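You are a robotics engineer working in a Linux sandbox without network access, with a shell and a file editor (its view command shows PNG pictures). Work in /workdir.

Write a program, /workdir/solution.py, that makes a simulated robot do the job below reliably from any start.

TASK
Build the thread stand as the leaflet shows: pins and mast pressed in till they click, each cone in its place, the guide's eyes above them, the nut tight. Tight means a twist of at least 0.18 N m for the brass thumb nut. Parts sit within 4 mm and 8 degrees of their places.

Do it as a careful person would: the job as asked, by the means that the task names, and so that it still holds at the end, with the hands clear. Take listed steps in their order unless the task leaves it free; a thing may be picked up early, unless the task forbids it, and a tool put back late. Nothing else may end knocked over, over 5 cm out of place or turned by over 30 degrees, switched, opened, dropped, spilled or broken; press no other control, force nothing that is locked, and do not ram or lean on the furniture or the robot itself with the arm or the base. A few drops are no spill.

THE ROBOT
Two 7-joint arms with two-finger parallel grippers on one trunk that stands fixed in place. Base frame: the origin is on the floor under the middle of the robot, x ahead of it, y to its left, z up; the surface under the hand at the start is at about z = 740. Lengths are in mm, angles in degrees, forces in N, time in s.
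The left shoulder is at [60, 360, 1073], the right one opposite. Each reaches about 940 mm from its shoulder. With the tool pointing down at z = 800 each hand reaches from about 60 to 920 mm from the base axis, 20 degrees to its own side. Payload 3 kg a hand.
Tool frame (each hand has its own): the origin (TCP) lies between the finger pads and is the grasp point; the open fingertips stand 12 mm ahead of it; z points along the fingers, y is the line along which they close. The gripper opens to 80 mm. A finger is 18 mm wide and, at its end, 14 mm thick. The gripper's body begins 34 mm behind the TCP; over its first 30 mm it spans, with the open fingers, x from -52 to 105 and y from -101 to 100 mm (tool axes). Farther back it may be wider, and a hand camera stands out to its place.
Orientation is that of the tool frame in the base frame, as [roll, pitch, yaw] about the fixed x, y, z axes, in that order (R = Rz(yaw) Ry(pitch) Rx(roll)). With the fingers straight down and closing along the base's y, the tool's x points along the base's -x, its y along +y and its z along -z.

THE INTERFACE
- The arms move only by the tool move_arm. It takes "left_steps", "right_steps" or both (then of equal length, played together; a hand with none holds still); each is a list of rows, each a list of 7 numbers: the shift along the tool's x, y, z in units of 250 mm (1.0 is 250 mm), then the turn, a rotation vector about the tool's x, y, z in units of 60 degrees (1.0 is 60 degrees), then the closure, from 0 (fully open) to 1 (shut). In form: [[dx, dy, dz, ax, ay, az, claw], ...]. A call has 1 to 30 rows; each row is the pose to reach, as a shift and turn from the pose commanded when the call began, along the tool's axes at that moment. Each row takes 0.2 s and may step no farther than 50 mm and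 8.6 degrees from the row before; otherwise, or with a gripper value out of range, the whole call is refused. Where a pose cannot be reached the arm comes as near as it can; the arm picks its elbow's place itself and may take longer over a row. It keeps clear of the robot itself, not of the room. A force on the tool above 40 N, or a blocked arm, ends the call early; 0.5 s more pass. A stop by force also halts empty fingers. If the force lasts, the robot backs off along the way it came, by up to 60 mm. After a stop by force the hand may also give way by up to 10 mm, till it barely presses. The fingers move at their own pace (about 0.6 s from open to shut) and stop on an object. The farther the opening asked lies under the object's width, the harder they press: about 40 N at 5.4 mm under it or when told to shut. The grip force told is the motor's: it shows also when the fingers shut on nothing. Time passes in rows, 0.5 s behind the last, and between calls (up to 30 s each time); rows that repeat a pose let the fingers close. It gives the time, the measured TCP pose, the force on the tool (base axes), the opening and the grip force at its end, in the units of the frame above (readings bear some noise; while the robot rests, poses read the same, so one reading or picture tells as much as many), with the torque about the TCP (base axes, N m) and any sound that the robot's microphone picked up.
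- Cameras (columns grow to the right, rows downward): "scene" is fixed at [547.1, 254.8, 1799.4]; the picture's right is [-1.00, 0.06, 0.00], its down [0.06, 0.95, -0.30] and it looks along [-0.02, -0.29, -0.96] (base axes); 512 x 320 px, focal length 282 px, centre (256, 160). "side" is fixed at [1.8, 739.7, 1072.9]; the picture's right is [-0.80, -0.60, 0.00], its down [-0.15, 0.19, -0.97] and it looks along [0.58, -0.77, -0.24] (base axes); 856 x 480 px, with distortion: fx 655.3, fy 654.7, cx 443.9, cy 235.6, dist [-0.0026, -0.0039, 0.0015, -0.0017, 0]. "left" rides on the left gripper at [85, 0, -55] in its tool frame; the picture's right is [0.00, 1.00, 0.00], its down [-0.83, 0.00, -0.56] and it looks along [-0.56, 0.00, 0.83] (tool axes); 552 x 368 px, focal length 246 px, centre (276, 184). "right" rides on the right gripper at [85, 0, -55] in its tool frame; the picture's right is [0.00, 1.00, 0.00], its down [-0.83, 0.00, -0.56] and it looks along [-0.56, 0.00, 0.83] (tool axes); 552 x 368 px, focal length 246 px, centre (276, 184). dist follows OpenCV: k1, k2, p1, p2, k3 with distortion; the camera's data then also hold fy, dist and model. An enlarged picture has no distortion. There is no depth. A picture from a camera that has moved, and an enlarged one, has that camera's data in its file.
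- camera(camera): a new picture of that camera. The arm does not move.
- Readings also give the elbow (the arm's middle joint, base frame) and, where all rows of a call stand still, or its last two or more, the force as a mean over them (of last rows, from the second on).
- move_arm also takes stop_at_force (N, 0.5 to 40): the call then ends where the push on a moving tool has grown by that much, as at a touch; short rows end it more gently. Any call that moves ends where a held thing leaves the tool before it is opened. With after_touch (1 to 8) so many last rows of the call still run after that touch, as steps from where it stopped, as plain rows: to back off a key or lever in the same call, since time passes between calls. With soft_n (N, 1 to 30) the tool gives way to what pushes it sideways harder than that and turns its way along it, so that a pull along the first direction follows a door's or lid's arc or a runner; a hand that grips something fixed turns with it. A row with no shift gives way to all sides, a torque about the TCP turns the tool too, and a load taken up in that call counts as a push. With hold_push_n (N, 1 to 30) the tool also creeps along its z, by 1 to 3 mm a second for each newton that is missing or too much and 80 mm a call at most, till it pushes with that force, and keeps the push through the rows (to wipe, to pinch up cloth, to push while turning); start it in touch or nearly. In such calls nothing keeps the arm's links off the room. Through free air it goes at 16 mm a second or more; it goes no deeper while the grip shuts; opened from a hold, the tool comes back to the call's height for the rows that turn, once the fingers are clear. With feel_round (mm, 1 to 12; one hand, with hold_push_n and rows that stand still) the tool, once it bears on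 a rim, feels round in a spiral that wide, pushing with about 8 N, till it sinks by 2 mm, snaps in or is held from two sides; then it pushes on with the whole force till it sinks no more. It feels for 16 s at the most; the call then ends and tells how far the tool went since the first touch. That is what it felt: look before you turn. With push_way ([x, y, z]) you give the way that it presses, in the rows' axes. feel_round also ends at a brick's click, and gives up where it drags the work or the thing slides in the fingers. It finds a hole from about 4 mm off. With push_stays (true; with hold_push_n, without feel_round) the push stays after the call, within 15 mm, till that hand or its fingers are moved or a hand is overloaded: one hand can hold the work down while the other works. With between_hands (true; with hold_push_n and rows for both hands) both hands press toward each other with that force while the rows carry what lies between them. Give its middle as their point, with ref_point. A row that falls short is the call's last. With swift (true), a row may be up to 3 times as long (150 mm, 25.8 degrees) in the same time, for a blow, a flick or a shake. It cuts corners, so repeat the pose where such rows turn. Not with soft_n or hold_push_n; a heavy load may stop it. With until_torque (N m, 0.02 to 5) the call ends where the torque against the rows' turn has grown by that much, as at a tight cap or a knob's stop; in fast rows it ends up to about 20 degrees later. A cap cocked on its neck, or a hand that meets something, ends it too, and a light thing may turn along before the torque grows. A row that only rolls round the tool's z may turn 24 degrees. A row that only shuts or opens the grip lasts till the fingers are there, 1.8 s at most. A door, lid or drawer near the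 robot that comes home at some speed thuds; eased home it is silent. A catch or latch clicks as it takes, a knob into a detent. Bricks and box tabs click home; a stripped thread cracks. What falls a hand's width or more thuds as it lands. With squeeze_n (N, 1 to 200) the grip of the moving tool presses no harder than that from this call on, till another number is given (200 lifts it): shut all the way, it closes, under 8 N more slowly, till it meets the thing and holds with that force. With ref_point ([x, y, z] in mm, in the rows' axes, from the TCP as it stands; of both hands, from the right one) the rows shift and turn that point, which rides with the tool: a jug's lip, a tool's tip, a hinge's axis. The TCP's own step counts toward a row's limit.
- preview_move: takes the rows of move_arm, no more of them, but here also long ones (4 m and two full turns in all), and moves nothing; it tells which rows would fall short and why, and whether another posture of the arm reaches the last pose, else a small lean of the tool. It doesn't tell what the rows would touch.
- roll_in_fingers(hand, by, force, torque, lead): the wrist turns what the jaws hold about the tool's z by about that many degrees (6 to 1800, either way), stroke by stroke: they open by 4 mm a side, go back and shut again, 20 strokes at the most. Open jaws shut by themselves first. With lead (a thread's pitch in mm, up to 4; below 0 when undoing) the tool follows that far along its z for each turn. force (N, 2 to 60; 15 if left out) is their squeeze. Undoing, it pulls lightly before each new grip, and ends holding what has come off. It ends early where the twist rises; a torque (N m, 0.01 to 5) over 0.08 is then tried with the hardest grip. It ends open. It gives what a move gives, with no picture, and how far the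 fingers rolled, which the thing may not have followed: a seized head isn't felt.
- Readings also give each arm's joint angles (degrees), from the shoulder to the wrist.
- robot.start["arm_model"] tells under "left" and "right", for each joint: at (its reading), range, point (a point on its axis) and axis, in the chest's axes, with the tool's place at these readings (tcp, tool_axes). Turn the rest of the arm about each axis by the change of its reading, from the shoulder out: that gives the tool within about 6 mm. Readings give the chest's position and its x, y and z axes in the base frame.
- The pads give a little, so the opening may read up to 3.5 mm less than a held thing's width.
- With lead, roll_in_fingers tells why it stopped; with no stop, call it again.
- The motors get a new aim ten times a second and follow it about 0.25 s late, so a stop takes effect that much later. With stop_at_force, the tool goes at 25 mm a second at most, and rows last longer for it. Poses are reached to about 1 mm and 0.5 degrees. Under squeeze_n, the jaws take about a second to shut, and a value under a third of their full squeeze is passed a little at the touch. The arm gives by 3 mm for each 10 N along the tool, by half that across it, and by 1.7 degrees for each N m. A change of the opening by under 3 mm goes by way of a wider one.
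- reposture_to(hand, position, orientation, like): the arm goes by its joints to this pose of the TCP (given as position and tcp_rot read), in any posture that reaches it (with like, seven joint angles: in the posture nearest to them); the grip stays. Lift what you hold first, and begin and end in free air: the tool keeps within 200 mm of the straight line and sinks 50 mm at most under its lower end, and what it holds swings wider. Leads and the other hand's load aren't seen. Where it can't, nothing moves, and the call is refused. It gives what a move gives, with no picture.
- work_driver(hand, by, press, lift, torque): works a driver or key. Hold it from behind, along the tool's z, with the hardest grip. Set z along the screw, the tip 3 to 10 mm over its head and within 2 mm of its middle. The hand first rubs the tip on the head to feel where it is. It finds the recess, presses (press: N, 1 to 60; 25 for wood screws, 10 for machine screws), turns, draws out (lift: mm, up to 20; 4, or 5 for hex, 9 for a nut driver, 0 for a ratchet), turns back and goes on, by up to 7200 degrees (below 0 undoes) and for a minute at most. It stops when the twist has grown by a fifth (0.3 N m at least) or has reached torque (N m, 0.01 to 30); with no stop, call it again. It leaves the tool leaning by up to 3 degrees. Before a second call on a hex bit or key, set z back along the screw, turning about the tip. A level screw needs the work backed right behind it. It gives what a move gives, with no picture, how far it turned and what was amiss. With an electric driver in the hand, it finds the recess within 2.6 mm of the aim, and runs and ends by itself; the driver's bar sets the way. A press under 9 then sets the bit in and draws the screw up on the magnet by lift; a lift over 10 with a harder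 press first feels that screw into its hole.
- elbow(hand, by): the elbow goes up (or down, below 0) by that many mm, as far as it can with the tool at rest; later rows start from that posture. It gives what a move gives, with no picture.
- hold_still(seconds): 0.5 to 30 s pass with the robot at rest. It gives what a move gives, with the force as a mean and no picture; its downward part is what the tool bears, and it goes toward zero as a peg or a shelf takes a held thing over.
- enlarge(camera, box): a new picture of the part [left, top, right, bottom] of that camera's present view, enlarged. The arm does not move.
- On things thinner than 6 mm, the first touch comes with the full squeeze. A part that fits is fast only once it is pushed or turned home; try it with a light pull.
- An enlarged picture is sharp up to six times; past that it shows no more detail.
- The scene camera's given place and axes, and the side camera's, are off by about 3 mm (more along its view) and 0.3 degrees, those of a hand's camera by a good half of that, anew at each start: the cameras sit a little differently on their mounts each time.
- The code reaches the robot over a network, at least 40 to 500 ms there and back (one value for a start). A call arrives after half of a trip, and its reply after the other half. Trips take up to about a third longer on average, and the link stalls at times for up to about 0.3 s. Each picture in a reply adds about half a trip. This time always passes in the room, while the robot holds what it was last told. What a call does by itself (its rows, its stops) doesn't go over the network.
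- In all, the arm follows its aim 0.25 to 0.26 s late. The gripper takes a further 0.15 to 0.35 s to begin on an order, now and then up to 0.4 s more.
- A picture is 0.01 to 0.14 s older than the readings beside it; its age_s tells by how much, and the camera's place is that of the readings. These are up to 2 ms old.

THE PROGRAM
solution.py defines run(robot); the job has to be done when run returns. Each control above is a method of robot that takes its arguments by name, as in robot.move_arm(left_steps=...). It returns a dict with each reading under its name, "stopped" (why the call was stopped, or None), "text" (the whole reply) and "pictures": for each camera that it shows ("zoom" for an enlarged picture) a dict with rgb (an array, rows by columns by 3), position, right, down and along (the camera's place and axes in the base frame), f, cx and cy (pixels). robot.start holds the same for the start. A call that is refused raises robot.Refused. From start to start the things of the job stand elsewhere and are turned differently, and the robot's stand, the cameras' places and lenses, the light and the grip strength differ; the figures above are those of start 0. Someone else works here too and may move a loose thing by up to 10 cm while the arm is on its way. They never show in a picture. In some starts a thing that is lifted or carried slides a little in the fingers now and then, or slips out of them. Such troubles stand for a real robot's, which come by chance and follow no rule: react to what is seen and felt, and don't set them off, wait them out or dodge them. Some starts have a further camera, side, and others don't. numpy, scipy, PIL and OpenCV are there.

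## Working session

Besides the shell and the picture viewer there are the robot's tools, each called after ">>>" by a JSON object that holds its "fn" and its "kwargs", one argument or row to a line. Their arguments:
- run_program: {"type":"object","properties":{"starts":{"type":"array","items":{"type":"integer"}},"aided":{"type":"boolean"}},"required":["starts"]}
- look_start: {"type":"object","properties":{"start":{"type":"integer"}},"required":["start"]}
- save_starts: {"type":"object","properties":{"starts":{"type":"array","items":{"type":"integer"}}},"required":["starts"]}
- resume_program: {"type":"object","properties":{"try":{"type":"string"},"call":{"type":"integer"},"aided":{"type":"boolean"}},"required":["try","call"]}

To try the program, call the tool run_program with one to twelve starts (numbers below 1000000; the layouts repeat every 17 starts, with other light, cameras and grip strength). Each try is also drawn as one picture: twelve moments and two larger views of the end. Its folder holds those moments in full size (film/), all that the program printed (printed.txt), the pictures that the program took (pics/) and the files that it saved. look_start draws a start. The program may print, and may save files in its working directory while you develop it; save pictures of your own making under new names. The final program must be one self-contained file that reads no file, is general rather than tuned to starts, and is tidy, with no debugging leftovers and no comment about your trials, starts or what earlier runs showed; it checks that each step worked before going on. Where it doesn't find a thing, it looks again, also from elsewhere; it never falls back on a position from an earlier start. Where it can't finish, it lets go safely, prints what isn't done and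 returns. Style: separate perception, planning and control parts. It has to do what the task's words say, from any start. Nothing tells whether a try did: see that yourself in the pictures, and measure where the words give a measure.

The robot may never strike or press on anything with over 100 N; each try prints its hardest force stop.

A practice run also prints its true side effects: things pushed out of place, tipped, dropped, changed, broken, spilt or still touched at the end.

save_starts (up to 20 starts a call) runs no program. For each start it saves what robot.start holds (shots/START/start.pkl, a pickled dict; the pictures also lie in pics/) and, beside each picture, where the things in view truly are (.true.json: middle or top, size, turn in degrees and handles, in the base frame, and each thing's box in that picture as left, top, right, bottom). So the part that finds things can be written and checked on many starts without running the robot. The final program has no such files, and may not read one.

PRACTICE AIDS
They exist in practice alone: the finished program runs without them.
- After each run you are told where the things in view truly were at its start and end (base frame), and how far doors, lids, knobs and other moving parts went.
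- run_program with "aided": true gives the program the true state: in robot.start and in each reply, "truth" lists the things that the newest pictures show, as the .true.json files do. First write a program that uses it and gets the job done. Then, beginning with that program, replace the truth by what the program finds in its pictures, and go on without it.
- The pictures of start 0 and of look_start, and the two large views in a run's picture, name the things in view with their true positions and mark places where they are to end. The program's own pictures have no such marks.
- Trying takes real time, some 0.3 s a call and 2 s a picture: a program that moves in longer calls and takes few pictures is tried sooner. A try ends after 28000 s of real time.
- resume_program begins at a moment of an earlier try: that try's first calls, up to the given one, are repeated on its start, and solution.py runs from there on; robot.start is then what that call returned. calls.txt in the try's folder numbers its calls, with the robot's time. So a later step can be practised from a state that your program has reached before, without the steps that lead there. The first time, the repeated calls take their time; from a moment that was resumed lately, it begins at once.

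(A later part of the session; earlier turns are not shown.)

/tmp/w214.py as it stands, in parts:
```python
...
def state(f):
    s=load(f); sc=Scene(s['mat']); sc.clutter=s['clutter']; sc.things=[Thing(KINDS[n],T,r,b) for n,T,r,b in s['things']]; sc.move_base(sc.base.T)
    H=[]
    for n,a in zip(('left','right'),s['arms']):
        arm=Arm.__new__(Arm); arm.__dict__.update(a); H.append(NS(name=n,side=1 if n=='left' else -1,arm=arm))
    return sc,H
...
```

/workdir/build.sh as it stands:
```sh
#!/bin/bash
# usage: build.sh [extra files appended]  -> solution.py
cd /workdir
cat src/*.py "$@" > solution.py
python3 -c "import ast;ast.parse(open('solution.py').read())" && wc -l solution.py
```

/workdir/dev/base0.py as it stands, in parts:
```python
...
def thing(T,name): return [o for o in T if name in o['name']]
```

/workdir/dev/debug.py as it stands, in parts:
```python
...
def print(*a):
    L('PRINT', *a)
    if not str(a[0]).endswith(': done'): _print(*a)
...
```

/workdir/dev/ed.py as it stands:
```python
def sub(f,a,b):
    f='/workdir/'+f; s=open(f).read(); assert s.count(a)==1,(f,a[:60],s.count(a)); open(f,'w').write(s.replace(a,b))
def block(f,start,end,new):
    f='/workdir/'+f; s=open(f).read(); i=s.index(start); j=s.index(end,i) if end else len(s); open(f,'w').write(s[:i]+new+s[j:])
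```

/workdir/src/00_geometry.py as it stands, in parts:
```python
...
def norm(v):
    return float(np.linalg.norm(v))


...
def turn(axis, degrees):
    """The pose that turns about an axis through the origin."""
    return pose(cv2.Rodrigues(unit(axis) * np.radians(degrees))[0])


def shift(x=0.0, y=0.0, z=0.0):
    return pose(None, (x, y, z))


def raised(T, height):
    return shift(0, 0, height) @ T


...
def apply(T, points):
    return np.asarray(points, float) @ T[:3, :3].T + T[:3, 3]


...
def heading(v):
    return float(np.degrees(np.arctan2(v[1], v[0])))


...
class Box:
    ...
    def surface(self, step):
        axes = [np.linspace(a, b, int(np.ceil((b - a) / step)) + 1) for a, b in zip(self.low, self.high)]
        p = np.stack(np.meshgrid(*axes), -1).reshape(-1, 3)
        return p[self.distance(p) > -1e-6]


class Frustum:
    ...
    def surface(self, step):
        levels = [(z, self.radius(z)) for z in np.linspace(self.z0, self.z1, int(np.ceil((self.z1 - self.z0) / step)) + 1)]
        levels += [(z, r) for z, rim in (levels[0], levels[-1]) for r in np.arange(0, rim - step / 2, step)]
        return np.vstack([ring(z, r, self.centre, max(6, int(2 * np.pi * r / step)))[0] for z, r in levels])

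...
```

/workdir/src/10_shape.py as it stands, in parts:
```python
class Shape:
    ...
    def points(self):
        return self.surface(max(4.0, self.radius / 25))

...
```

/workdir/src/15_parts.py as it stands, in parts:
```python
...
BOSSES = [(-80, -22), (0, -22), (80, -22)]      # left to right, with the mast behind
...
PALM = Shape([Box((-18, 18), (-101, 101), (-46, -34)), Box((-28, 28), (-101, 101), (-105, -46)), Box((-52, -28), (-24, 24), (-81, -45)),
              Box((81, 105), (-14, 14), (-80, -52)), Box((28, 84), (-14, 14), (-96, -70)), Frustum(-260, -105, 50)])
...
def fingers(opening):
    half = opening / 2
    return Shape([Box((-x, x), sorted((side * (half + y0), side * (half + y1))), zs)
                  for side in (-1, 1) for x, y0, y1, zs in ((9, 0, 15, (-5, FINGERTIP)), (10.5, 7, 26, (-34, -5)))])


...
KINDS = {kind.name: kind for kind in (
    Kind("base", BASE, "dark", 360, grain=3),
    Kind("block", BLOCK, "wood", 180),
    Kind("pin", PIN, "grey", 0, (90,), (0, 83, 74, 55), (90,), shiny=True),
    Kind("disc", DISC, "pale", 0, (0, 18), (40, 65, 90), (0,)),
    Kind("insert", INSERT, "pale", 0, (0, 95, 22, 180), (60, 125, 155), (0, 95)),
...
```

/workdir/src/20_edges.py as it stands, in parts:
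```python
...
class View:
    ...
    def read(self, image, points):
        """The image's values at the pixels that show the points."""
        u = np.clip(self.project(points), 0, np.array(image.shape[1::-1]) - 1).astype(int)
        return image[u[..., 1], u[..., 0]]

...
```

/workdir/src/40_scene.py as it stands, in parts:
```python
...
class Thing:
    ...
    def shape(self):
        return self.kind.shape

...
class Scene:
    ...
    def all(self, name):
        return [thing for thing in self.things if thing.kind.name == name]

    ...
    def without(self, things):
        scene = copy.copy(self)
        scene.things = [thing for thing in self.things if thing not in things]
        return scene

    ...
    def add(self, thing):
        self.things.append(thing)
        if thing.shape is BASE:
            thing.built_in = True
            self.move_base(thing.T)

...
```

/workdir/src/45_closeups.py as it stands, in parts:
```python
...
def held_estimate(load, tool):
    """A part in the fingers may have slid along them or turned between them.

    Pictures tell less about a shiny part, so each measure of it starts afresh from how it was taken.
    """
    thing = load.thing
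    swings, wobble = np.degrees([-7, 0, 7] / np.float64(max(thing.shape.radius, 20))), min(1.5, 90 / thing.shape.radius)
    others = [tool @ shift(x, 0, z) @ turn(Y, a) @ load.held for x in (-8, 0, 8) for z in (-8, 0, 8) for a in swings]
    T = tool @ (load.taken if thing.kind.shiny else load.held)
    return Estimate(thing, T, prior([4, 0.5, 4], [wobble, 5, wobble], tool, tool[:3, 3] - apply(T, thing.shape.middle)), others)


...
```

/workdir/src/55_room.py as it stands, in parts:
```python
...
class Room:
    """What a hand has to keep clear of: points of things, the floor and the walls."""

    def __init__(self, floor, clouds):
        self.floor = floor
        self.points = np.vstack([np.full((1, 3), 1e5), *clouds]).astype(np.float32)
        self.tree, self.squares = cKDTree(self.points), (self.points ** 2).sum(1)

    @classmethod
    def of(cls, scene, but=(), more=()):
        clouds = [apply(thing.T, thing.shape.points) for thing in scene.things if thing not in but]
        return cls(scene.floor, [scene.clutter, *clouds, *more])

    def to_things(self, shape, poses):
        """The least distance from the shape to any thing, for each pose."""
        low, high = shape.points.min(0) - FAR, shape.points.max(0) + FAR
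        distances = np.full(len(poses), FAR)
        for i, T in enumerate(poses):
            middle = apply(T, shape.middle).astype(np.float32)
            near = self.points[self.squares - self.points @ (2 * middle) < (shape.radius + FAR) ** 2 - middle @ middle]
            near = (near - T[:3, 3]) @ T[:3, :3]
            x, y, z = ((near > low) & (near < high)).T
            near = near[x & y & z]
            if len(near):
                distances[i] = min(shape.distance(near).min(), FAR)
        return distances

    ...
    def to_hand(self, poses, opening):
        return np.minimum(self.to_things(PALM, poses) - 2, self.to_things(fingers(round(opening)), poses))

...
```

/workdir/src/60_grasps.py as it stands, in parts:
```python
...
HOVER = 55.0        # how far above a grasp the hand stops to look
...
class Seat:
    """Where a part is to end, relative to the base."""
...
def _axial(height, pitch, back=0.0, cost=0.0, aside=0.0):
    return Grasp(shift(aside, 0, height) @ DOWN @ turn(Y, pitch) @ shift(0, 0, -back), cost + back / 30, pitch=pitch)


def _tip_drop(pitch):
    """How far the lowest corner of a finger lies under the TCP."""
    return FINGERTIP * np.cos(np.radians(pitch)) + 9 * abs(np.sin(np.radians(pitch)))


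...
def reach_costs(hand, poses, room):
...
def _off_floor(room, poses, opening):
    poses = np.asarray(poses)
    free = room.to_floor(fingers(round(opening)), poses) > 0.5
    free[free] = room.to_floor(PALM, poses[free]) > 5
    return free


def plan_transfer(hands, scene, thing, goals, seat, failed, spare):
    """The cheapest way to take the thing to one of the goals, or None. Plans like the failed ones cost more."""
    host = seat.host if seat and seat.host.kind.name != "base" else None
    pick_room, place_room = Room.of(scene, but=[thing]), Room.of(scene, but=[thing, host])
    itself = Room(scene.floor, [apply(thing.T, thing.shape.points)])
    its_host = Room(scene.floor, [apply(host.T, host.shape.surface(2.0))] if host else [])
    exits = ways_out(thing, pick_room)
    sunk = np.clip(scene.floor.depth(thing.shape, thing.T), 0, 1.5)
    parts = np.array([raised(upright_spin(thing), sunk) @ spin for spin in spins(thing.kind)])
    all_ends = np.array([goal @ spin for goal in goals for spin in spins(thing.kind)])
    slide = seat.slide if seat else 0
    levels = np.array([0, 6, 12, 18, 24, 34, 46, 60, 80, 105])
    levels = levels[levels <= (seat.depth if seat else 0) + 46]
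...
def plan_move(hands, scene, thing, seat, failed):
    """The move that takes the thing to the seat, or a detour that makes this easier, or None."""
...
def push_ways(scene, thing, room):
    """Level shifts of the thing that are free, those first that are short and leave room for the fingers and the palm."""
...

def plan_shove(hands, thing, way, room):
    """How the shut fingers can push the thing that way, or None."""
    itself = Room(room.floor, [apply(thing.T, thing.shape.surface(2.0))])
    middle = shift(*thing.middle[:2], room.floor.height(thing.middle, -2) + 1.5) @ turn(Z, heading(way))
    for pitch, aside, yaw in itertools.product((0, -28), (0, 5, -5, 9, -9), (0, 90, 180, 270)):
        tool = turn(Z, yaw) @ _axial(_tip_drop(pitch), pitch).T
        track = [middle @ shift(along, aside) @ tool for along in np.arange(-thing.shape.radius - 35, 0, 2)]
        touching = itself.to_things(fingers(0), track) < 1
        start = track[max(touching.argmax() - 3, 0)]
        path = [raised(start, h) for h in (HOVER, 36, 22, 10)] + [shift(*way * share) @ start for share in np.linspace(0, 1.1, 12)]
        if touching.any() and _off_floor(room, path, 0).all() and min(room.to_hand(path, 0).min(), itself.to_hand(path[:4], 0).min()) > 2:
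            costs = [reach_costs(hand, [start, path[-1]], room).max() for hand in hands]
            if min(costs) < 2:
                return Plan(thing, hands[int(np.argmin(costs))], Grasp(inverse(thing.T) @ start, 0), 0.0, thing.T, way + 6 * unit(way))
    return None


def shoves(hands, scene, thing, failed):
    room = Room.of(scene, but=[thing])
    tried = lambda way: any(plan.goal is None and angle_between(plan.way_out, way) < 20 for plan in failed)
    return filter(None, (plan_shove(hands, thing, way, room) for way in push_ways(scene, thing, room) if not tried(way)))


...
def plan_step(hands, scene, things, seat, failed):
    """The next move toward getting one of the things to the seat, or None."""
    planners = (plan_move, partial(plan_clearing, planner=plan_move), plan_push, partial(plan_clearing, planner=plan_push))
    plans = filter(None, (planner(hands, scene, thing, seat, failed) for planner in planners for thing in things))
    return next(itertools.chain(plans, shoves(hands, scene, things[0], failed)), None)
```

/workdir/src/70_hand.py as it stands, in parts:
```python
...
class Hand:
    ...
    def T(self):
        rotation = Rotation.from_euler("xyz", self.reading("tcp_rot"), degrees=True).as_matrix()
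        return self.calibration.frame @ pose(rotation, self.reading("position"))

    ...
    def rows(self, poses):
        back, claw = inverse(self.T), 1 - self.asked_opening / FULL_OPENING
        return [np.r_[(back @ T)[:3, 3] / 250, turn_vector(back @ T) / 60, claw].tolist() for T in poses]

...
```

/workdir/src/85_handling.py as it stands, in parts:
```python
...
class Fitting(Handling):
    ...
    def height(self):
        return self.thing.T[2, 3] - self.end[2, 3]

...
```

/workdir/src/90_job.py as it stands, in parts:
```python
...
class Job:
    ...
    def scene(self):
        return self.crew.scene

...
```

>>> {"fn": "run_program", "kwargs": {
  "starts": [216,217,218,219]
}}

```text
start 216: the program ran to its end; ended at 1230 s after 306 calls; force stops 0; side effects: none; picture: runs/042_start216/film.png
truly, at the start (base frame, mm): thread stand base middle [519.0, 109.0, 771.0], turned -89.0 degrees; grey cone disc middle [447.0, 358.0, 753.0], turned -114.0 degrees; white cone insert middle [661.0, 19.0, 763.0], turned -157.0 degrees; red thread cone middle [528.0, -331.0, 791.0], turned -144.0 degrees; grey cone disc middle [396.0, 476.0, 751.0], turned -101.0 degrees; white cone insert middle [395.0, -304.0, 759.0], turned 125.0 degrees; yellow thread cone middle [714.0, -230.0, 791.0], turned -179.0 degrees; grey cone disc middle [674.0, 453.0, 744.0], turned -36.0 degrees; white cone insert middle [651.0, -286.0, 759.0], turned -102.0 degrees; blue thread cone middle [707.0, 98.0, 775.0], turned -83.0 degrees; thread guide middle [318.0, 33.0, 754.0], turned 153.0 degrees; steel spool pin middle [589.0, 420.0, 804.0], turned -89.0 degrees; steel spool pin middle [590.0, 380.0, 804.0], turned -89.0 degrees; steel spool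 pin middle [591.0, 340.0, 804.0], turned -89.0 degrees; square mast middle [321.0, 300.0, 769.0], turned 119.0 degrees; brass thumb nut middle [513.0, -135.0, 756.0], turned 153.0 degrees
truly, at the end (base frame, mm): thread stand base middle [519.0, 109.0, 771.0], turned -89.0 degrees; grey cone disc middle [447.0, 358.0, 753.0], turned -114.0 degrees; white cone insert middle [661.0, 19.0, 763.0], turned -157.0 degrees; red thread cone middle [528.0, -331.0, 791.0], turned -144.0 degrees; grey cone disc middle [396.0, 476.0, 751.0], turned -101.0 degrees; white cone insert middle [395.0, -304.0, 759.0], turned 125.0 degrees; yellow thread cone middle [714.0, -230.0, 791.0], turned -179.0 degrees; grey cone disc middle [674.0, 453.0, 744.0], turned -36.0 degrees; white cone insert middle [651.0, -286.0, 759.0], turned -102.0 degrees; blue thread cone middle [707.0, 98.0, 775.0], turned -83.0 degrees; thread guide middle [318.0, 33.0, 754.0], turned 153.0 degrees; steel spool pin middle [513.0, 129.0, 771.0], turned 0.0 degrees; steel spool pin middle [497.0, 108.0, 817.0], turned 151.0 degrees; steel spool pin middle [496.0, 188.0, 817.0], turned -179.0 degrees; square mast middle [321.0, 300.0, 769.0], turned 119.0 degrees; brass thumb nut middle [513.0, -135.0, 756.0], turned 153.0 degrees
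left pin: done
middle pin: done
the pin slipped out of the fingers over its seat
the pin is not where it was; trying again
there is no way to take the pin; trying again
there is no way to take the pin; trying again
there is no way to take the pin; trying again
there is no way to take the pin; trying again
there is no way to take the pin; trying again
there is no way to take the pin; trying again
there is no way to take the pin; trying again
there is no way to take the pin; trying again
there is no way to take the pin; trying again
there is no way to take the pin; trying again
there is no way to take the pin; trying again
there is no way to take the pin; trying again
Giving up: Trouble('there is no way to take the pin')
Not done: right pin, left disc, middle disc, right disc, left insert, middle insert, right insert, red cone, yellow cone, blue cone, mast, guide, nut.

start 217: the program ran to its end; ended at 1176 s after 490 calls; force stops 0; side effects: none; picture: runs/042_start217/film.png
truly, at the start (base frame, mm): thread stand base middle [572.0, 66.0, 771.0], turned -91.0 degrees; grey cone disc middle [464.0, 357.0, 753.0], turned 120.0 degrees; white cone insert middle [430.0, -153.0, 768.0], turned -33.0 degrees; red thread cone middle [585.0, -364.0, 791.0], turned -96.0 degrees; grey cone disc middle [716.0, 60.0, 749.0], turned 80.0 degrees; white cone insert middle [670.0, -13.0, 768.0], turned -4.0 degrees; yellow thread cone middle [495.0, -364.0, 791.0], turned 82.0 degrees; grey cone disc middle [459.0, 450.0, 749.0], turned -2.0 degrees; white cone insert middle [330.0, -171.0, 768.0], turned 12.0 degrees; blue thread cone middle [580.0, -257.0, 800.0], turned 161.0 degrees; thread guide middle [410.0, 3.0, 754.0], turned -91.0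 degrees; steel spool pin middle [653.0, 374.0, 804.0], turned -91.0 degrees; steel spool pin middle [652.0, 334.0, 804.0], turned -91.0 degrees; steel spool pin middle [651.0, 294.0, 804.0], turned -91.0 degrees; square mast middle [381.0, 263.0, 769.0], turned 117.0 degrees; brass thumb nut middle [517.0, -179.0, 756.0], turned -139.0 degrees
truly, at the end (base frame, mm): thread stand base middle [572.0, 65.0, 771.0], turned -91.0 degrees; grey cone disc middle [552.0, 146.0, 783.0], turned 105.0 degrees; white cone insert middle [550.0, 66.0, 806.0], turned 71.0 degrees; red thread cone middle [552.0, 145.0, 838.0], turned -6.0 degrees; grey cone disc middle [551.0, 66.0, 783.0], turned -26.0 degrees; white cone insert middle [552.0, 146.0, 806.0], turned 53.0 degrees; yellow thread cone middle [550.0, 66.0, 838.0], turned 21.0 degrees; grey cone disc middle [549.0, -15.0, 783.0], turned 119.0 degrees; white cone insert middle [549.0, -14.0, 806.0], turned -34.0 degrees; blue thread cone middle [550.0, -14.0, 838.0], turned -170.0 degrees; thread guide middle [584.0, 65.0, 1032.0], turned -91.0 degrees; steel spool pin middle [549.0, -14.0, 817.0], turned -167.0 degrees; steel spool pin middle [551.0, 66.0, 817.0], turned 150.0 degrees; steel spool pin middle [552.0, 146.0, 817.0], turned -166.0 degrees; square mast middle [614.0, 65.0, 908.0], turned 89.0 degrees; brass thumb nut middle [614.0, 65.0, 1044.0], turned 168.0 degrees
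left pin: done
middle pin: done
right pin: done
left disc: done
middle disc: done
right disc: done
left insert: done
middle insert: done
right insert: done
red cone: done
yellow cone: done
blue cone: done
mast: done
guide: done
nut: done
The thread stand is built.

start 218: the program ran to its end; ended at 1069 s after 505 calls; force stops 0; side effects: none; picture: runs/042_start218/film.png
truly, at the start (base frame, mm): thread stand base middle [656.0, 132.0, 771.0], turned 93.0 degrees; grey cone disc middle [675.0, 482.0, 749.0], turned -168.0 degrees; white cone insert middle [674.0, -287.0, 759.0], turned -135.0 degrees; red thread cone middle [539.0, -206.0, 800.0], turned 36.0 degrees; grey cone disc middle [555.0, 330.0, 753.0], turned 89.0 degrees; white cone insert middle [687.0, -48.0, 768.0], turned -158.0 degrees; yellow thread cone middle [634.0, -111.0, 800.0], turned 1.0 degrees; grey cone disc middle [473.0, 536.0, 744.0], turned 73.0 degrees; white cone insert middle [551.0, -290.0, 759.0], turned -178.0 degrees; blue thread cone middle [828.0, -246.0, 763.0], turned -85.0 degrees; thread guide middle [442.0, -12.0, 754.0], turned 127.0 degrees; steel spool pin middle [698.0, 410.0, 804.0], turned -90.0 degrees; steel spool pin middle [698.0, 370.0, 804.0], turned -90.0 degrees; steel spool pin middle [698.0, 330.0, 804.0], turned -90.0 degrees; square mast middle [428.0, 294.0, 769.0], turned 128.0 degrees; brass thumb nut middle [450.0, -239.0, 756.0], turned 69.0 degrees
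truly, at the end (base frame, mm): thread stand base middle [656.0, 132.0, 771.0], turned 93.0 degrees; grey cone disc middle [674.0, 212.0, 783.0], turned 107.0 degrees; white cone insert middle [678.0, 133.0, 806.0], turned -177.0 degrees; red thread cone middle [684.0, 54.0, 838.0], turned 55.0 degrees; grey cone disc middle [682.0, 53.0, 783.0], turned -148.0 degrees; white cone insert middle [683.0, 53.0, 806.0], turned 162.0 degrees; yellow thread cone middle [679.0, 133.0, 838.0], turned -26.0 degrees; grey cone disc middle [677.0, 133.0, 783.0], turned -162.0 degrees; blue thread cone middle [672.0, 212.0, 838.0], turned -166.0 degrees; thread guide middle [644.0, 131.0, 1032.0], turned 92.0 degrees; steel spool pin middle [674.0, 213.0, 817.0], turned -146.0 degrees; steel spool pin middle [678.0, 133.0, 817.0], turned 154.0 degrees; steel spool pin middle [682.0, 53.0, 817.0], turned 168.0 degrees; square mast middle [614.0, 130.0, 908.0], turned 93.0 degrees; brass thumb nut middle [614.0, 130.0, 1044.0], turned 35.0 degrees; mast rest middle [428.0, 300.0, 756.0], turned -90.0 degrees
left pin: done
middle pin: done
right pin: done
left disc: done
middle disc: done
right disc: done
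left insert: done
middle insert: done
right insert: done
red cone: done
yellow cone: done
blue cone: done
mast: done
guide: done
nut: done
The thread stand is built.

start 219: the program ran to its end; ended at 1169 s after 501 calls; force stops 0; side effects: none; picture: runs/042_start219/film.png
truly, at the start (base frame, mm): thread stand base middle [558.0, 10.0, 771.0], turned 133.0 degrees; grey cone disc middle [672.0, 277.0, 751.0], turned -171.0 degrees; white cone insert middle [577.0, -283.0, 768.0], turned 111.0 degrees; red thread cone middle [496.0, -177.0, 800.0], turned 126.0 degrees; grey cone disc middle [455.0, 291.0, 753.0], turned -131.0 degrees; white cone insert middle [269.0, -122.0, 759.0], turned 53.0 degrees; yellow thread cone middle [601.0, -180.0, 800.0], turned -133.0 degrees; grey cone disc middle [506.0, 394.0, 749.0], turned -127.0 degrees; white cone insert middle [398.0, -410.0, 759.0], turned -45.0 degrees; blue thread cone middle [352.0, -335.0, 800.0], turned -86.0 degrees; thread guide middle [370.0, -53.0, 754.0], turned -91.0 degrees; steel spool pin middle [614.0, 316.0, 804.0], turned -91.0 degrees; steel spool pin middle [613.0, 276.0, 804.0], turned -91.0 degrees; steel spool pin middle [612.0, 236.0, 804.0], turned -91.0 degrees; square mast middle [342.0, 207.0, 769.0], turned 124.0 degrees; brass thumb nut middle [503.0, -359.0, 752.0], turned -153.0 degrees
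truly, at the end (base frame, mm): thread stand base middle [558.0, 10.0, 771.0], turned 133.0 degrees; grey cone disc middle [574.0, 26.0, 783.0], turned 36.0 degrees; white cone insert middle [575.0, 25.0, 806.0], turned 108.0 degrees; red thread cone middle [629.0, -33.0, 838.0], turned 123.0 degrees; grey cone disc middle [629.0, -34.0, 783.0], turned 91.0 degrees; white cone insert middle [629.0, -33.0, 806.0], turned 78.0 degrees; yellow thread cone middle [575.0, 26.0, 838.0], turned -150.0 degrees; grey cone disc middle [521.0, 84.0, 783.0], turned -148.0 degrees; white cone insert middle [521.0, 83.0, 806.0], turned 116.0 degrees; blue thread cone middle [520.0, 84.0, 838.0], turned 77.0 degrees; thread guide middle [549.0, 3.0, 1032.0], turned 133.0 degrees; steel spool pin middle [521.0, 84.0, 817.0], turned -124.0 degrees; steel spool pin middle [575.0, 25.0, 817.0], turned -167.0 degrees; steel spool pin middle [629.0, -33.0, 817.0], turned -169.0 degrees; square mast middle [527.0, -18.0, 908.0], turned 133.0 degrees; brass thumb nut middle [527.0, -18.0, 1044.0], turned -34.0 degrees
left pin: done
middle pin: done
right pin: done
left disc: done
middle disc: done
right disc: done
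the left hand did not get through (stopped in row 2 (right hand): the held thing left the tool; the commanded pose is now the measured one); trying again
the insert slipped out of the fingers
middle insert: done
right insert: done
left insert: done
red cone: done
yellow cone: done
blue cone: done
mast: done
guide: done
nut: done
The thread stand is built.
```

```bash
cd /workdir; diff <(cat src/*.py) solution.py && echo same; ls runs/042_start216/film; sed -n 1,98p src/15_parts.py | grep -n -E "BOSS|SOCKET|PLATE|^PIN|^BASE|FINGER|PALM|def fingers" | cut -c1-220; grep -n -A12 "def fingers" src/*.py | cut -c1-200
```

```text
same
00_0s.png
01_29s.png
02_63s.png
03_116s.png
04_147s.png
05_185s.png
06_247s.png
07_390s.png
08_542s.png
09_740s.png
10_997s.png
11_1230s.png
29:BOSSES = [(-80, -22), (0, -22), (80, -22)]      # left to right, with the mast behind
30:SOCKET, PLATE_TOP = (0, 42), 18.0
31:BASE = Shape(
34:    + [Frustum(18, 29, 12, centre=c) for c in BOSSES],
36:    + [ring(z, r, c, n) for c in BOSSES for z, r, n in ((30, 11.8, 24), (30, 5.1, 16), (29, 4.1, 12))]
39:PIN = turned([(0, 4), (92, 4), (97, 3.5), (100, 2.3)], [(0, 3.8), (92, 4), (100, 2.2)], 1.5)
40:PIN_HEAD = Shape(PIN.solids, [ring(92, 4, count=16), ring(100, 2.2, count=12)], PIN.mantles[1:], 1.5)
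41:PIN_TIP = ring(96, 1.0, count=8)[0]
87:FINGERTIP = 12.5
88:PALM = Shape([Box((-18, 18), (-101, 101), (-46, -34)), Box((-28, 28), (-101, 101), (-105, -46)), Box((-52, -28), (-24, 24), (-81, -45)),
93:def fingers(opening):
96:                  for side in (-1, 1) for x, y0, y1, zs in ((9, 0, 15, (-5, FINGERTIP)), (10.5, 7, 26, (-34, -5)))])
src/15_parts.py:93:def fingers(opening):
src/15_parts.py-94-    half = opening / 2
src/15_parts.py-95-    return Shape([Box((-x, x), sorted((side * (half + y0), side * (half + y1))), zs)
src/15_parts.py-96-                  for side in (-1, 1) for x, y0, y1, zs in ((9, 0, 15, (-5, FINGERTIP)), (10.5, 7, 26, (-34, -5)))])
src/15_parts.py-97-
src/15_parts.py-98-
src/15_parts.py-99-@dataclass(frozen=True, eq=False)
src/15_parts.py-100-class Kind:
src/15_parts.py-101-    name: str
src/15_parts.py-102-    shape: Shape
src/15_parts.py-103-    tint: str
src/15_parts.py-104-    symmetry: float     # the turn round its z after which it looks the same; 0 if it is round
src/15_parts.py-105-    tilts: tuple = (0,)     # how far it may lean when loose
```

View /workdir/runs/042_start216/film.png

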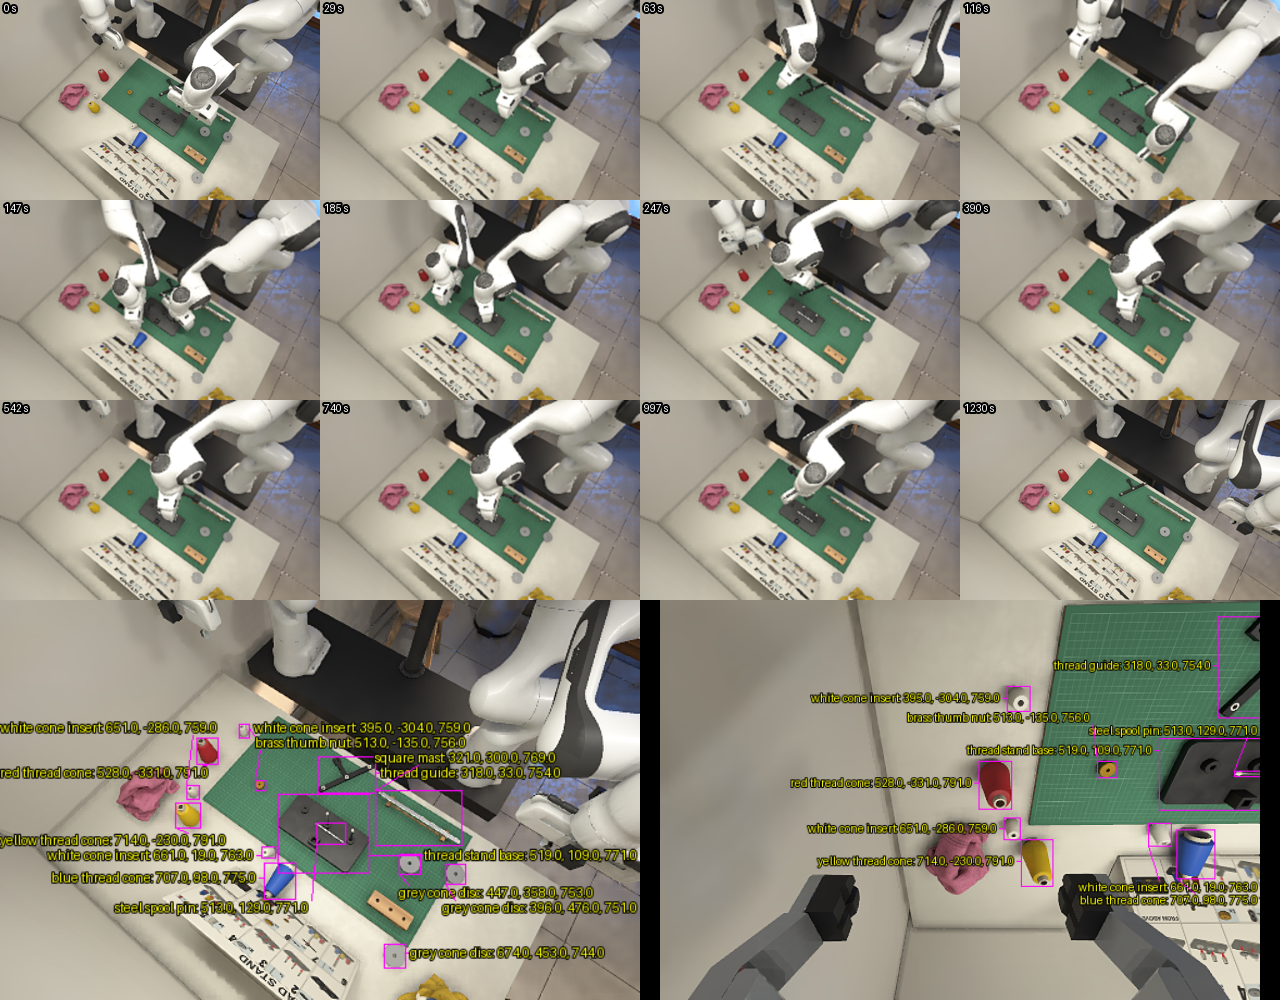

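View /workdir/runs/042_start218/film.png

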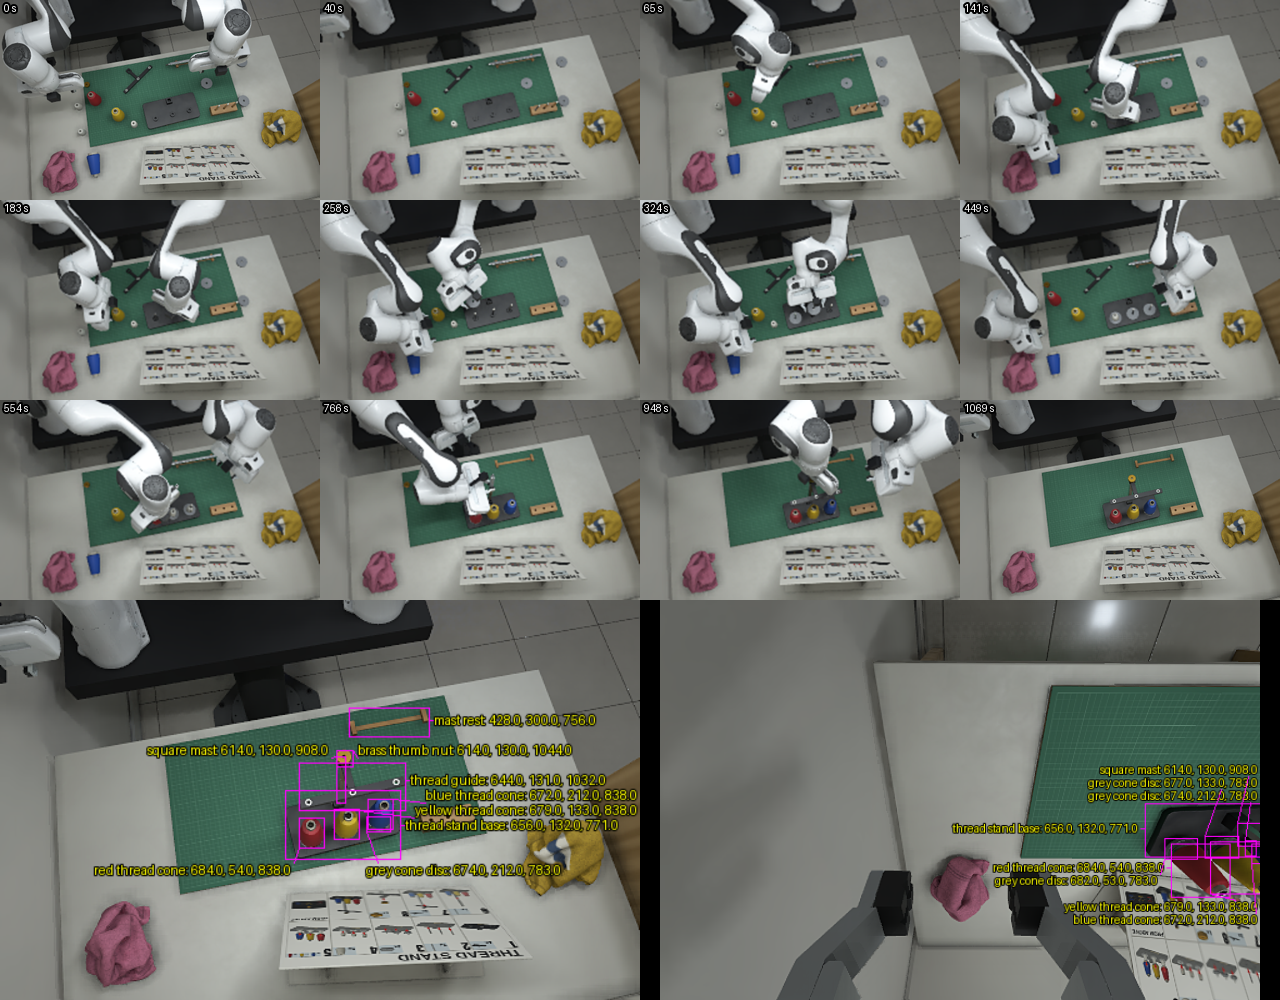

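```bash
cd /workdir && export OMP_NUM_THREADS=1 OPENBLAS_NUM_THREADS=1 && python3 - <<'EOF'
exec(open('dev/ed.py').read())
f='src/60_grasps.py'
sub(f,'''def plan_shove(hands, thing, way, room):
    """How the shut fingers can push the thing that way, or None."""
''','''def plan_shove(hands, thing, way, room, nudge):
    """How the shut fingers can push the thing that way, or None. A nudge meets it off its middle, with the hand leaning further."""
    pitches, asides = ((-50, -35), thing.shape.radius * np.array([0.9, -0.9, 0.45, -0.45])) if nudge else ((0, -28), (0, 5, -5, 9, -9))
''')
sub(f,'itertools.product((0, -28), (0, 5, -5, 9, -9), (0, 90, 180, 270))','itertools.product(pitches, asides, (0, 90, 180, 270))')
sub(f,'def shoves(hands, scene, thing, failed):','def shoves(hands, scene, thing, failed, nudge=False):')
sub(f,'plan_shove(hands, thing, way, room) for way','plan_shove(hands, thing, way, room, nudge) for way')
sub(f,'''    return next(itertools.chain(plans, shoves(hands, scene, things[0], failed)), None)''','''    last_resorts = (plan for nudge in (False, True) for plan in shoves(hands, scene, things[0], failed, nudge))
    return next(itertools.chain(plans, last_resorts), None)''')
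EOF
cat > /tmp/p216.py <<'EOF'
sys_argv=__import__('sys').argv[:]; __import__('sys').argv=['x']
exec(open('/tmp/w214.py').read())
def brief(p): return None if p is None else f"{p.thing.kind.name} {'seat' if p.seat else 'push' if p.goal is None else 'detour'} {p.hand.name} cost {p.cost:.2f} pitch {p.grasp.pitch} h {p.grasp.T[2,3]:.0f} out {p.way_out.round()} at {(p.part@p.grasp.T)[:3,3].round()} z {(p.part@p.grasp.T)[:3,2].round(2)}"
s0,H=state('/workdir/runs/039_start214/state0529.pkl'); sc=Scene(shift(-130,10)@s0.floor.mat); B=shift(519,109,749)@turn(Z,-89); sc.add(Thing(KINDS['base'],B))
for b in BOSSES[:2]: sc.add(Thing(KINDS['pin'],B@shift(*b,18),built_in=True))
seat=Seat(shift(*BOSSES[2],18),12,0,sc.base,False)
for x,y,a in eval(sys_argv[1]):
    t=Thing(KINDS['pin'],shift(x,y,771)@turn(Z,a)@turn(Y,90)@shift(0,0,-50)); t0=time.process_time(); s=sc.without([]); s.things.append(t)
    p=plan_move(H,s,t,seat,[]); t1=time.process_time()
    print(x,y,a,'move',brief(p),f'{t1-t0:.0f}s',flush=True)
    if p is None: print('  nudge',brief(next(shoves(H,s,t,[],True),None)),f'{time.process_time()-t1:.0f}s',flush=True)
EOF
(timeout 50 python3 /tmp/p216.py "[(513,129,91),(513,129,-89)]" & timeout 50 python3 /tmp/p216.py "[(528,129,110),(542,125,-89),(528,129,-70),(535,129,91)]" > /tmp/p2.txt; wait); cat /tmp/p2.txt
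```

```text
513 129 91 move None 0s
  nudge None 9s
513 129 -89 move None 0s
  nudge None 9s
528 129 110 move None 0s
  nudge None 4s
542 125 -89 move None 0s
  nudge None 7s
528 129 -70 move None 0s
  nudge None 6s
535 129 91 move None 0s
  nudge None 7s
```

```bash
cd /workdir && export OMP_NUM_THREADS=1 OPENBLAS_NUM_THREADS=1 && cat > /tmp/q216.py <<'EOF'
import sys; a=sys.argv[1]; sys.argv=['x','[]']
exec(open('/tmp/p216.py').read())
x,y,a=eval(a); t=Thing(KINDS['pin'],shift(x,y,771)@turn(Z,a)@turn(Y,90)@shift(0,0,-50)); s=sc.without([]); s.things.append(t); room=Room.of(s,but=[t])
ways=list(push_ways(s,t,room)); print(len(ways),[w[:2].round().tolist() for w in ways[:12]])
itself=Room(room.floor,[apply(t.T,t.shape.surface(2.0))]); rows=[]
for way in [w for w in ways if norm(w)<30]:
  middle=shift(*t.middle[:2],room.floor.height(t.middle,-2)+1.5)@turn(Z,heading(way))
  for pitch,aside,yaw in itertools.product((-50,-35,35,50),(45,-45,22,-22,0),(0,90,180,270)):
    tool=turn(Z,yaw)@_axial(_tip_drop(pitch),pitch).T
    track=[middle@shift(al,aside)@tool for al in np.arange(-85,30,2)]; touching=itself.to_things(fingers(0),track)<1
    if not touching.any(): continue
    start=track[max(touching.argmax()-3,0)]
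    path=[raised(start,h) for h in (HOVER,36,22,10)]+[shift(*way*sh)@start for sh in np.linspace(0,1.1,12)]
    f,p=room.to_things(fingers(0),path).min(),room.to_things(PALM,path).min()
    if min(f,p)>-1: rows.append((min(f,p-2),f'way {way[:2].round()} p {pitch} as {aside} yaw {yaw} first {touching.argmax()*2-85} floor {_off_floor(room,path,0).all()} fing {f:.1f} palm {p:.1f} self {itself.to_hand(path[:4],0).min():.1f} reach {[reach_costs(h,[start,path[-1]],room).max().round(1) for h in H]} z {start[:3,2]}'))
for r in sorted(rows,reverse=True)[:14]: print(r[1].replace('np.float64',''))
EOF
(timeout 40 python3 /tmp/q216.py "(513,129,91)" & timeout 40 python3 /tmp/q216.py "(535,129,91)" > /tmp/p2.txt; wait); cat /tmp/p2.txt
```

```text
29 [[29.0, 116.0], [-2.0, 120.0], [58.0, 105.0], [33.0, -115.0], [39.0, 70.0], [2.0, -120.0], [25.0, 0.0], [22.0, -77.0], [24.0, 7.0], [24.0, -6.0], [26.0, -43.0], [21.0, 13.0]]
way [24.  7.] p -35 as -45 yaw 90 first -31 floor True fing 1.5 palm 4.8 self 8.2 reach [(1.3), (0.4)] z [-0.16  0.55 -0.82]
way [24.  7.] p 35 as -45 yaw 270 first -31 floor True fing 1.5 palm 7.5 self 8.2 reach [(0.3), (0.5)] z [-0.16  0.55 -0.82]
way [21. 13.] p 35 as -45 yaw 270 first -43 floor True fing 1.5 palm 6.0 self 8.7 reach [(0.3), (0.2)] z [-0.3   0.49 -0.82]
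way [21. 13.] p 50 as -45 yaw 270 first -43 floor True fing 1.5 palm 5.5 self 8.1 reach [(0.4), (0.2)] z [-0.39  0.66 -0.64]
way [17. 18.] p -35 as -45 yaw 90 first -51 floor True fing 1.5 palm 8.6 self 10.8 reach [(0.6), (0.3)] z [-0.41  0.4  -0.82]
way [17. 18.] p 35 as -45 yaw 270 first -51 floor True fing 1.5 palm 7.0 self 10.8 reach [(0.2), (0.2)] z [-0.41  0.4  -0.82]
way [ 6. 24.] p 35 as -22 yaw 180 first -59 floor True fing 1.5 palm 12.9 self 12.5 reach [(0.4), (1.3)] z [ 0.14  0.56 -0.82]
way [21. 13.] p -35 as -45 yaw 90 first -43 floor True fing 1.5 palm 3.0 self 8.7 reach [(0.9), (0.3)] z [-0.3   0.49 -0.82]
way [24.  7.] p 50 as -45 yaw 270 first -31 floor True fing 1.5 palm 2.9 self 9.1 reach [(0.5), (0.3)] z [-0.21  0.74 -0.64]
way [25.  0.] p 35 as 22 yaw 0 first -7 floor True fing 1.5 palm 2.9 self 10.8 reach [(0.2), (1.2)] z [-0.57 -0.01 -0.82]
way [25.  0.] p -35 as 22 yaw 180 first -7 floor True fing 1.5 palm 2.9 self 10.8 reach [(0.4), (1.4)] z [-0.57 -0.01 -0.82]
way [12. 22.] p 35 as -22 yaw 270 first -61 floor True fing 0.8 palm 9.9 self 8.7 reach [(0.1), (0.2)] z [-0.5   0.28 -0.82]
way [12. 22.] p -35 as -22 yaw 90 first -61 floor True fing 0.8 palm 5.9 self 8.7 reach [(0.4), (0.3)] z [-0.5   0.28 -0.82]
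way [ 6. 24.] p -35 as -22 yaw 0 first -59 floor True fing 1.5 palm 2.6 self 12.5 reach [(inf), (0.7)] z [ 0.14  0.56 -0.82]
29 [[103.0, 62.0], [105.0, -58.0], [29.0, 116.0], [-2.0, 120.0], [2.0, -120.0], [19.0, 78.0], [1.0, -80.0], [6.0, 24.0], [7.0, -24.0], [12.0, 49.0], [1.0, -50.0], [0.0, -25.0]]
way [-18.  17.] p 50 as -45 yaw 270 first 19 floor True fing 2.1 palm 12.7 self 8.7 reach [(0.2), (inf)] z [-0.53 -0.55 -0.64]
way [-18.  17.] p -50 as -45 yaw 90 first 19 floor False fing 2.1 palm 24.5 self 8.7 reach [(0.4), (inf)] z [-0.53 -0.55 -0.64]
way [  0. -25.] p -35 as 0 yaw 270 first -65 floor True fing 1.5 palm 10.0 self 7.9 reach [(0.4), (inf)] z [-0.57 -0.01 -0.82]
way [  0. -25.] p 35 as 0 yaw 90 first -65 floor True fing 1.5 palm 6.0 self 7.9 reach [(0.1), (inf)] z [-0.57 -0.01 -0.82]
way [-18.  17.] p 35 as 45 yaw 90 first -51 floor True fing 1.5 palm 3.6 self 10.8 reach [(0.3), (1.3)] z [ 0.4   0.41 -0.82]
way [-18.  17.] p -35 as 45 yaw 270 first -51 floor True fing 1.5 palm 3.6 self 10.8 reach [(inf), (1.0)] z [ 0.4   0.41 -0.82]
way [-18.  17.] p -35 as 45 yaw 0 first -45 floor True fing 1.5 palm 7.2 self 11.6 reach [(0.7), (0.3)] z [-0.41  0.4  -0.82]
way [-18.  17.] p 35 as 45 yaw 180 first -45 floor True fing 1.5 palm 6.0 self 11.6 reach [(0.2), (0.2)] z [-0.41  0.4  -0.82]
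way [-22.  12.] p 35 as 45 yaw 90 first -43 floor True fing 1.5 palm 8.2 self 8.7 reach [(0.3), (1.1)] z [ 0.28  0.5  -0.82]
way [  7. -24.] p 35 as 22 yaw 90 first -61 floor True fing 1.5 palm 7.6 self 10.2 reach [(0.2), (inf)] z [-0.55 -0.16 -0.82]
way [  7. -24.] p -35 as 22 yaw 270 first -61 floor True fing 1.5 palm 20.0 self 10.2 reach [(0.4), (inf)] z [-0.55 -0.16 -0.82]
way [-7. 24.] p 35 as -22 yaw 270 first 23 floor True fing 1.5 palm 11.3 self 9.9 reach [(0.2), (inf)] z [-0.55 -0.16 -0.82]
way [-7. 24.] p -35 as -22 yaw 90 first 23 floor True fing 1.5 palm 20.0 self 9.9 reach [(0.4), (inf)] z [-0.55 -0.16 -0.82]
way [-18.  17.] p 50 as 45 yaw 180 first -45 floor True fing 1.5 palm 5.5 self 10.6 reach [(0.8), (0.2)] z [-0.55  0.53 -0.64]
```

```bash
cd /workdir && export OMP_NUM_THREADS=1 OPENBLAS_NUM_THREADS=1 && python3 - <<'EOF'
exec(open('dev/ed.py').read())
sub('src/55_room.py','''    def to_things(self, shape, poses):
''','''    @classmethod
    def about(cls, scene, thing):
        """The room in which a thing is taken or pushed. If it lies on the base's plate, the plate's top counts as floor alone."""
        room, floor = cls.of(scene, but=[thing]), scene.floor
        top = floor.height(thing.middle, 10.0)
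        if top <= floor.mat[2, 3]:
            return room
        return cls(floor, [room.points[(floor.height(room.points, 1.0) < top) | (np.abs(room.points[:, 2] - top + 1.5) > 2)]])

    def to_things(self, shape, poses):
''')
f='src/60_grasps.py'
sub(f,'pick_room, place_room = Room.of(scene, but=[thing]), ','pick_room, place_room = Room.about(scene, thing), ')
sub(f,'''    room = Room.of(scene, but=[thing])
    tried =''','''    room = Room.about(scene, thing)
    tried =''')
sub(f,'((-50, -35), thing','((35, -35, 50), thing')
EOF
sed -i "s/print('  nudge',brief(next(shoves(H,s,t,\[\],True),None))/print('  step',brief(plan_step(H,s,[t],seat,[]))/" /tmp/p216.py
(timeout 60 python3 /tmp/p216.py "[(513,129,91),(513,129,-89),(540,60,60)]" & timeout 60 python3 /tmp/p216.py "[(528,129,110),(542,125,-89),(528,129,-70),(535,129,91)]" > /tmp/p2.txt; wait); cat /tmp/p2.txt
```

```text
513 129 91 move None 1s
  step pin push right cost 0.00 pitch 0.0 h -14 out [27. 16.  0.] at [494.  65. 784.] z [-0.3   0.49 -0.82] 44s
513 129 -89 move None 0s
528 129 110 move None 1s
  step pin push left cost 0.00 pitch 0.0 h 87 out [ -5. -31.   0.] at [535. 172. 784.] z [-0.46  0.08 -0.88] 14s
542 125 -89 move None 0s
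  step pin push right cost 0.00 pitch 0.0 h 121 out [-1. 31.  0.] at [534.  54. 781.] z [ 0.  0. -1.] 4s
528 129 -70 move None 0s
  step pin push left cost 0.00 pitch 0.0 h 13 out [ -5. -31.   0.] at [535. 172. 784.] z [-0.46  0.08 -0.88] 12s
535 129 91 move pin seat left cost 2.16 pitch 90 h 70 out [0. 0. 0.] at [535. 149. 781.] z [ 0.  0. -1.] 0s
```

```bash
cd /workdir && ./build.sh && cp -r src backup/src_043; grep -c -E "pickle|_log" solution.py
```

```text
2790 solution.py
0
```

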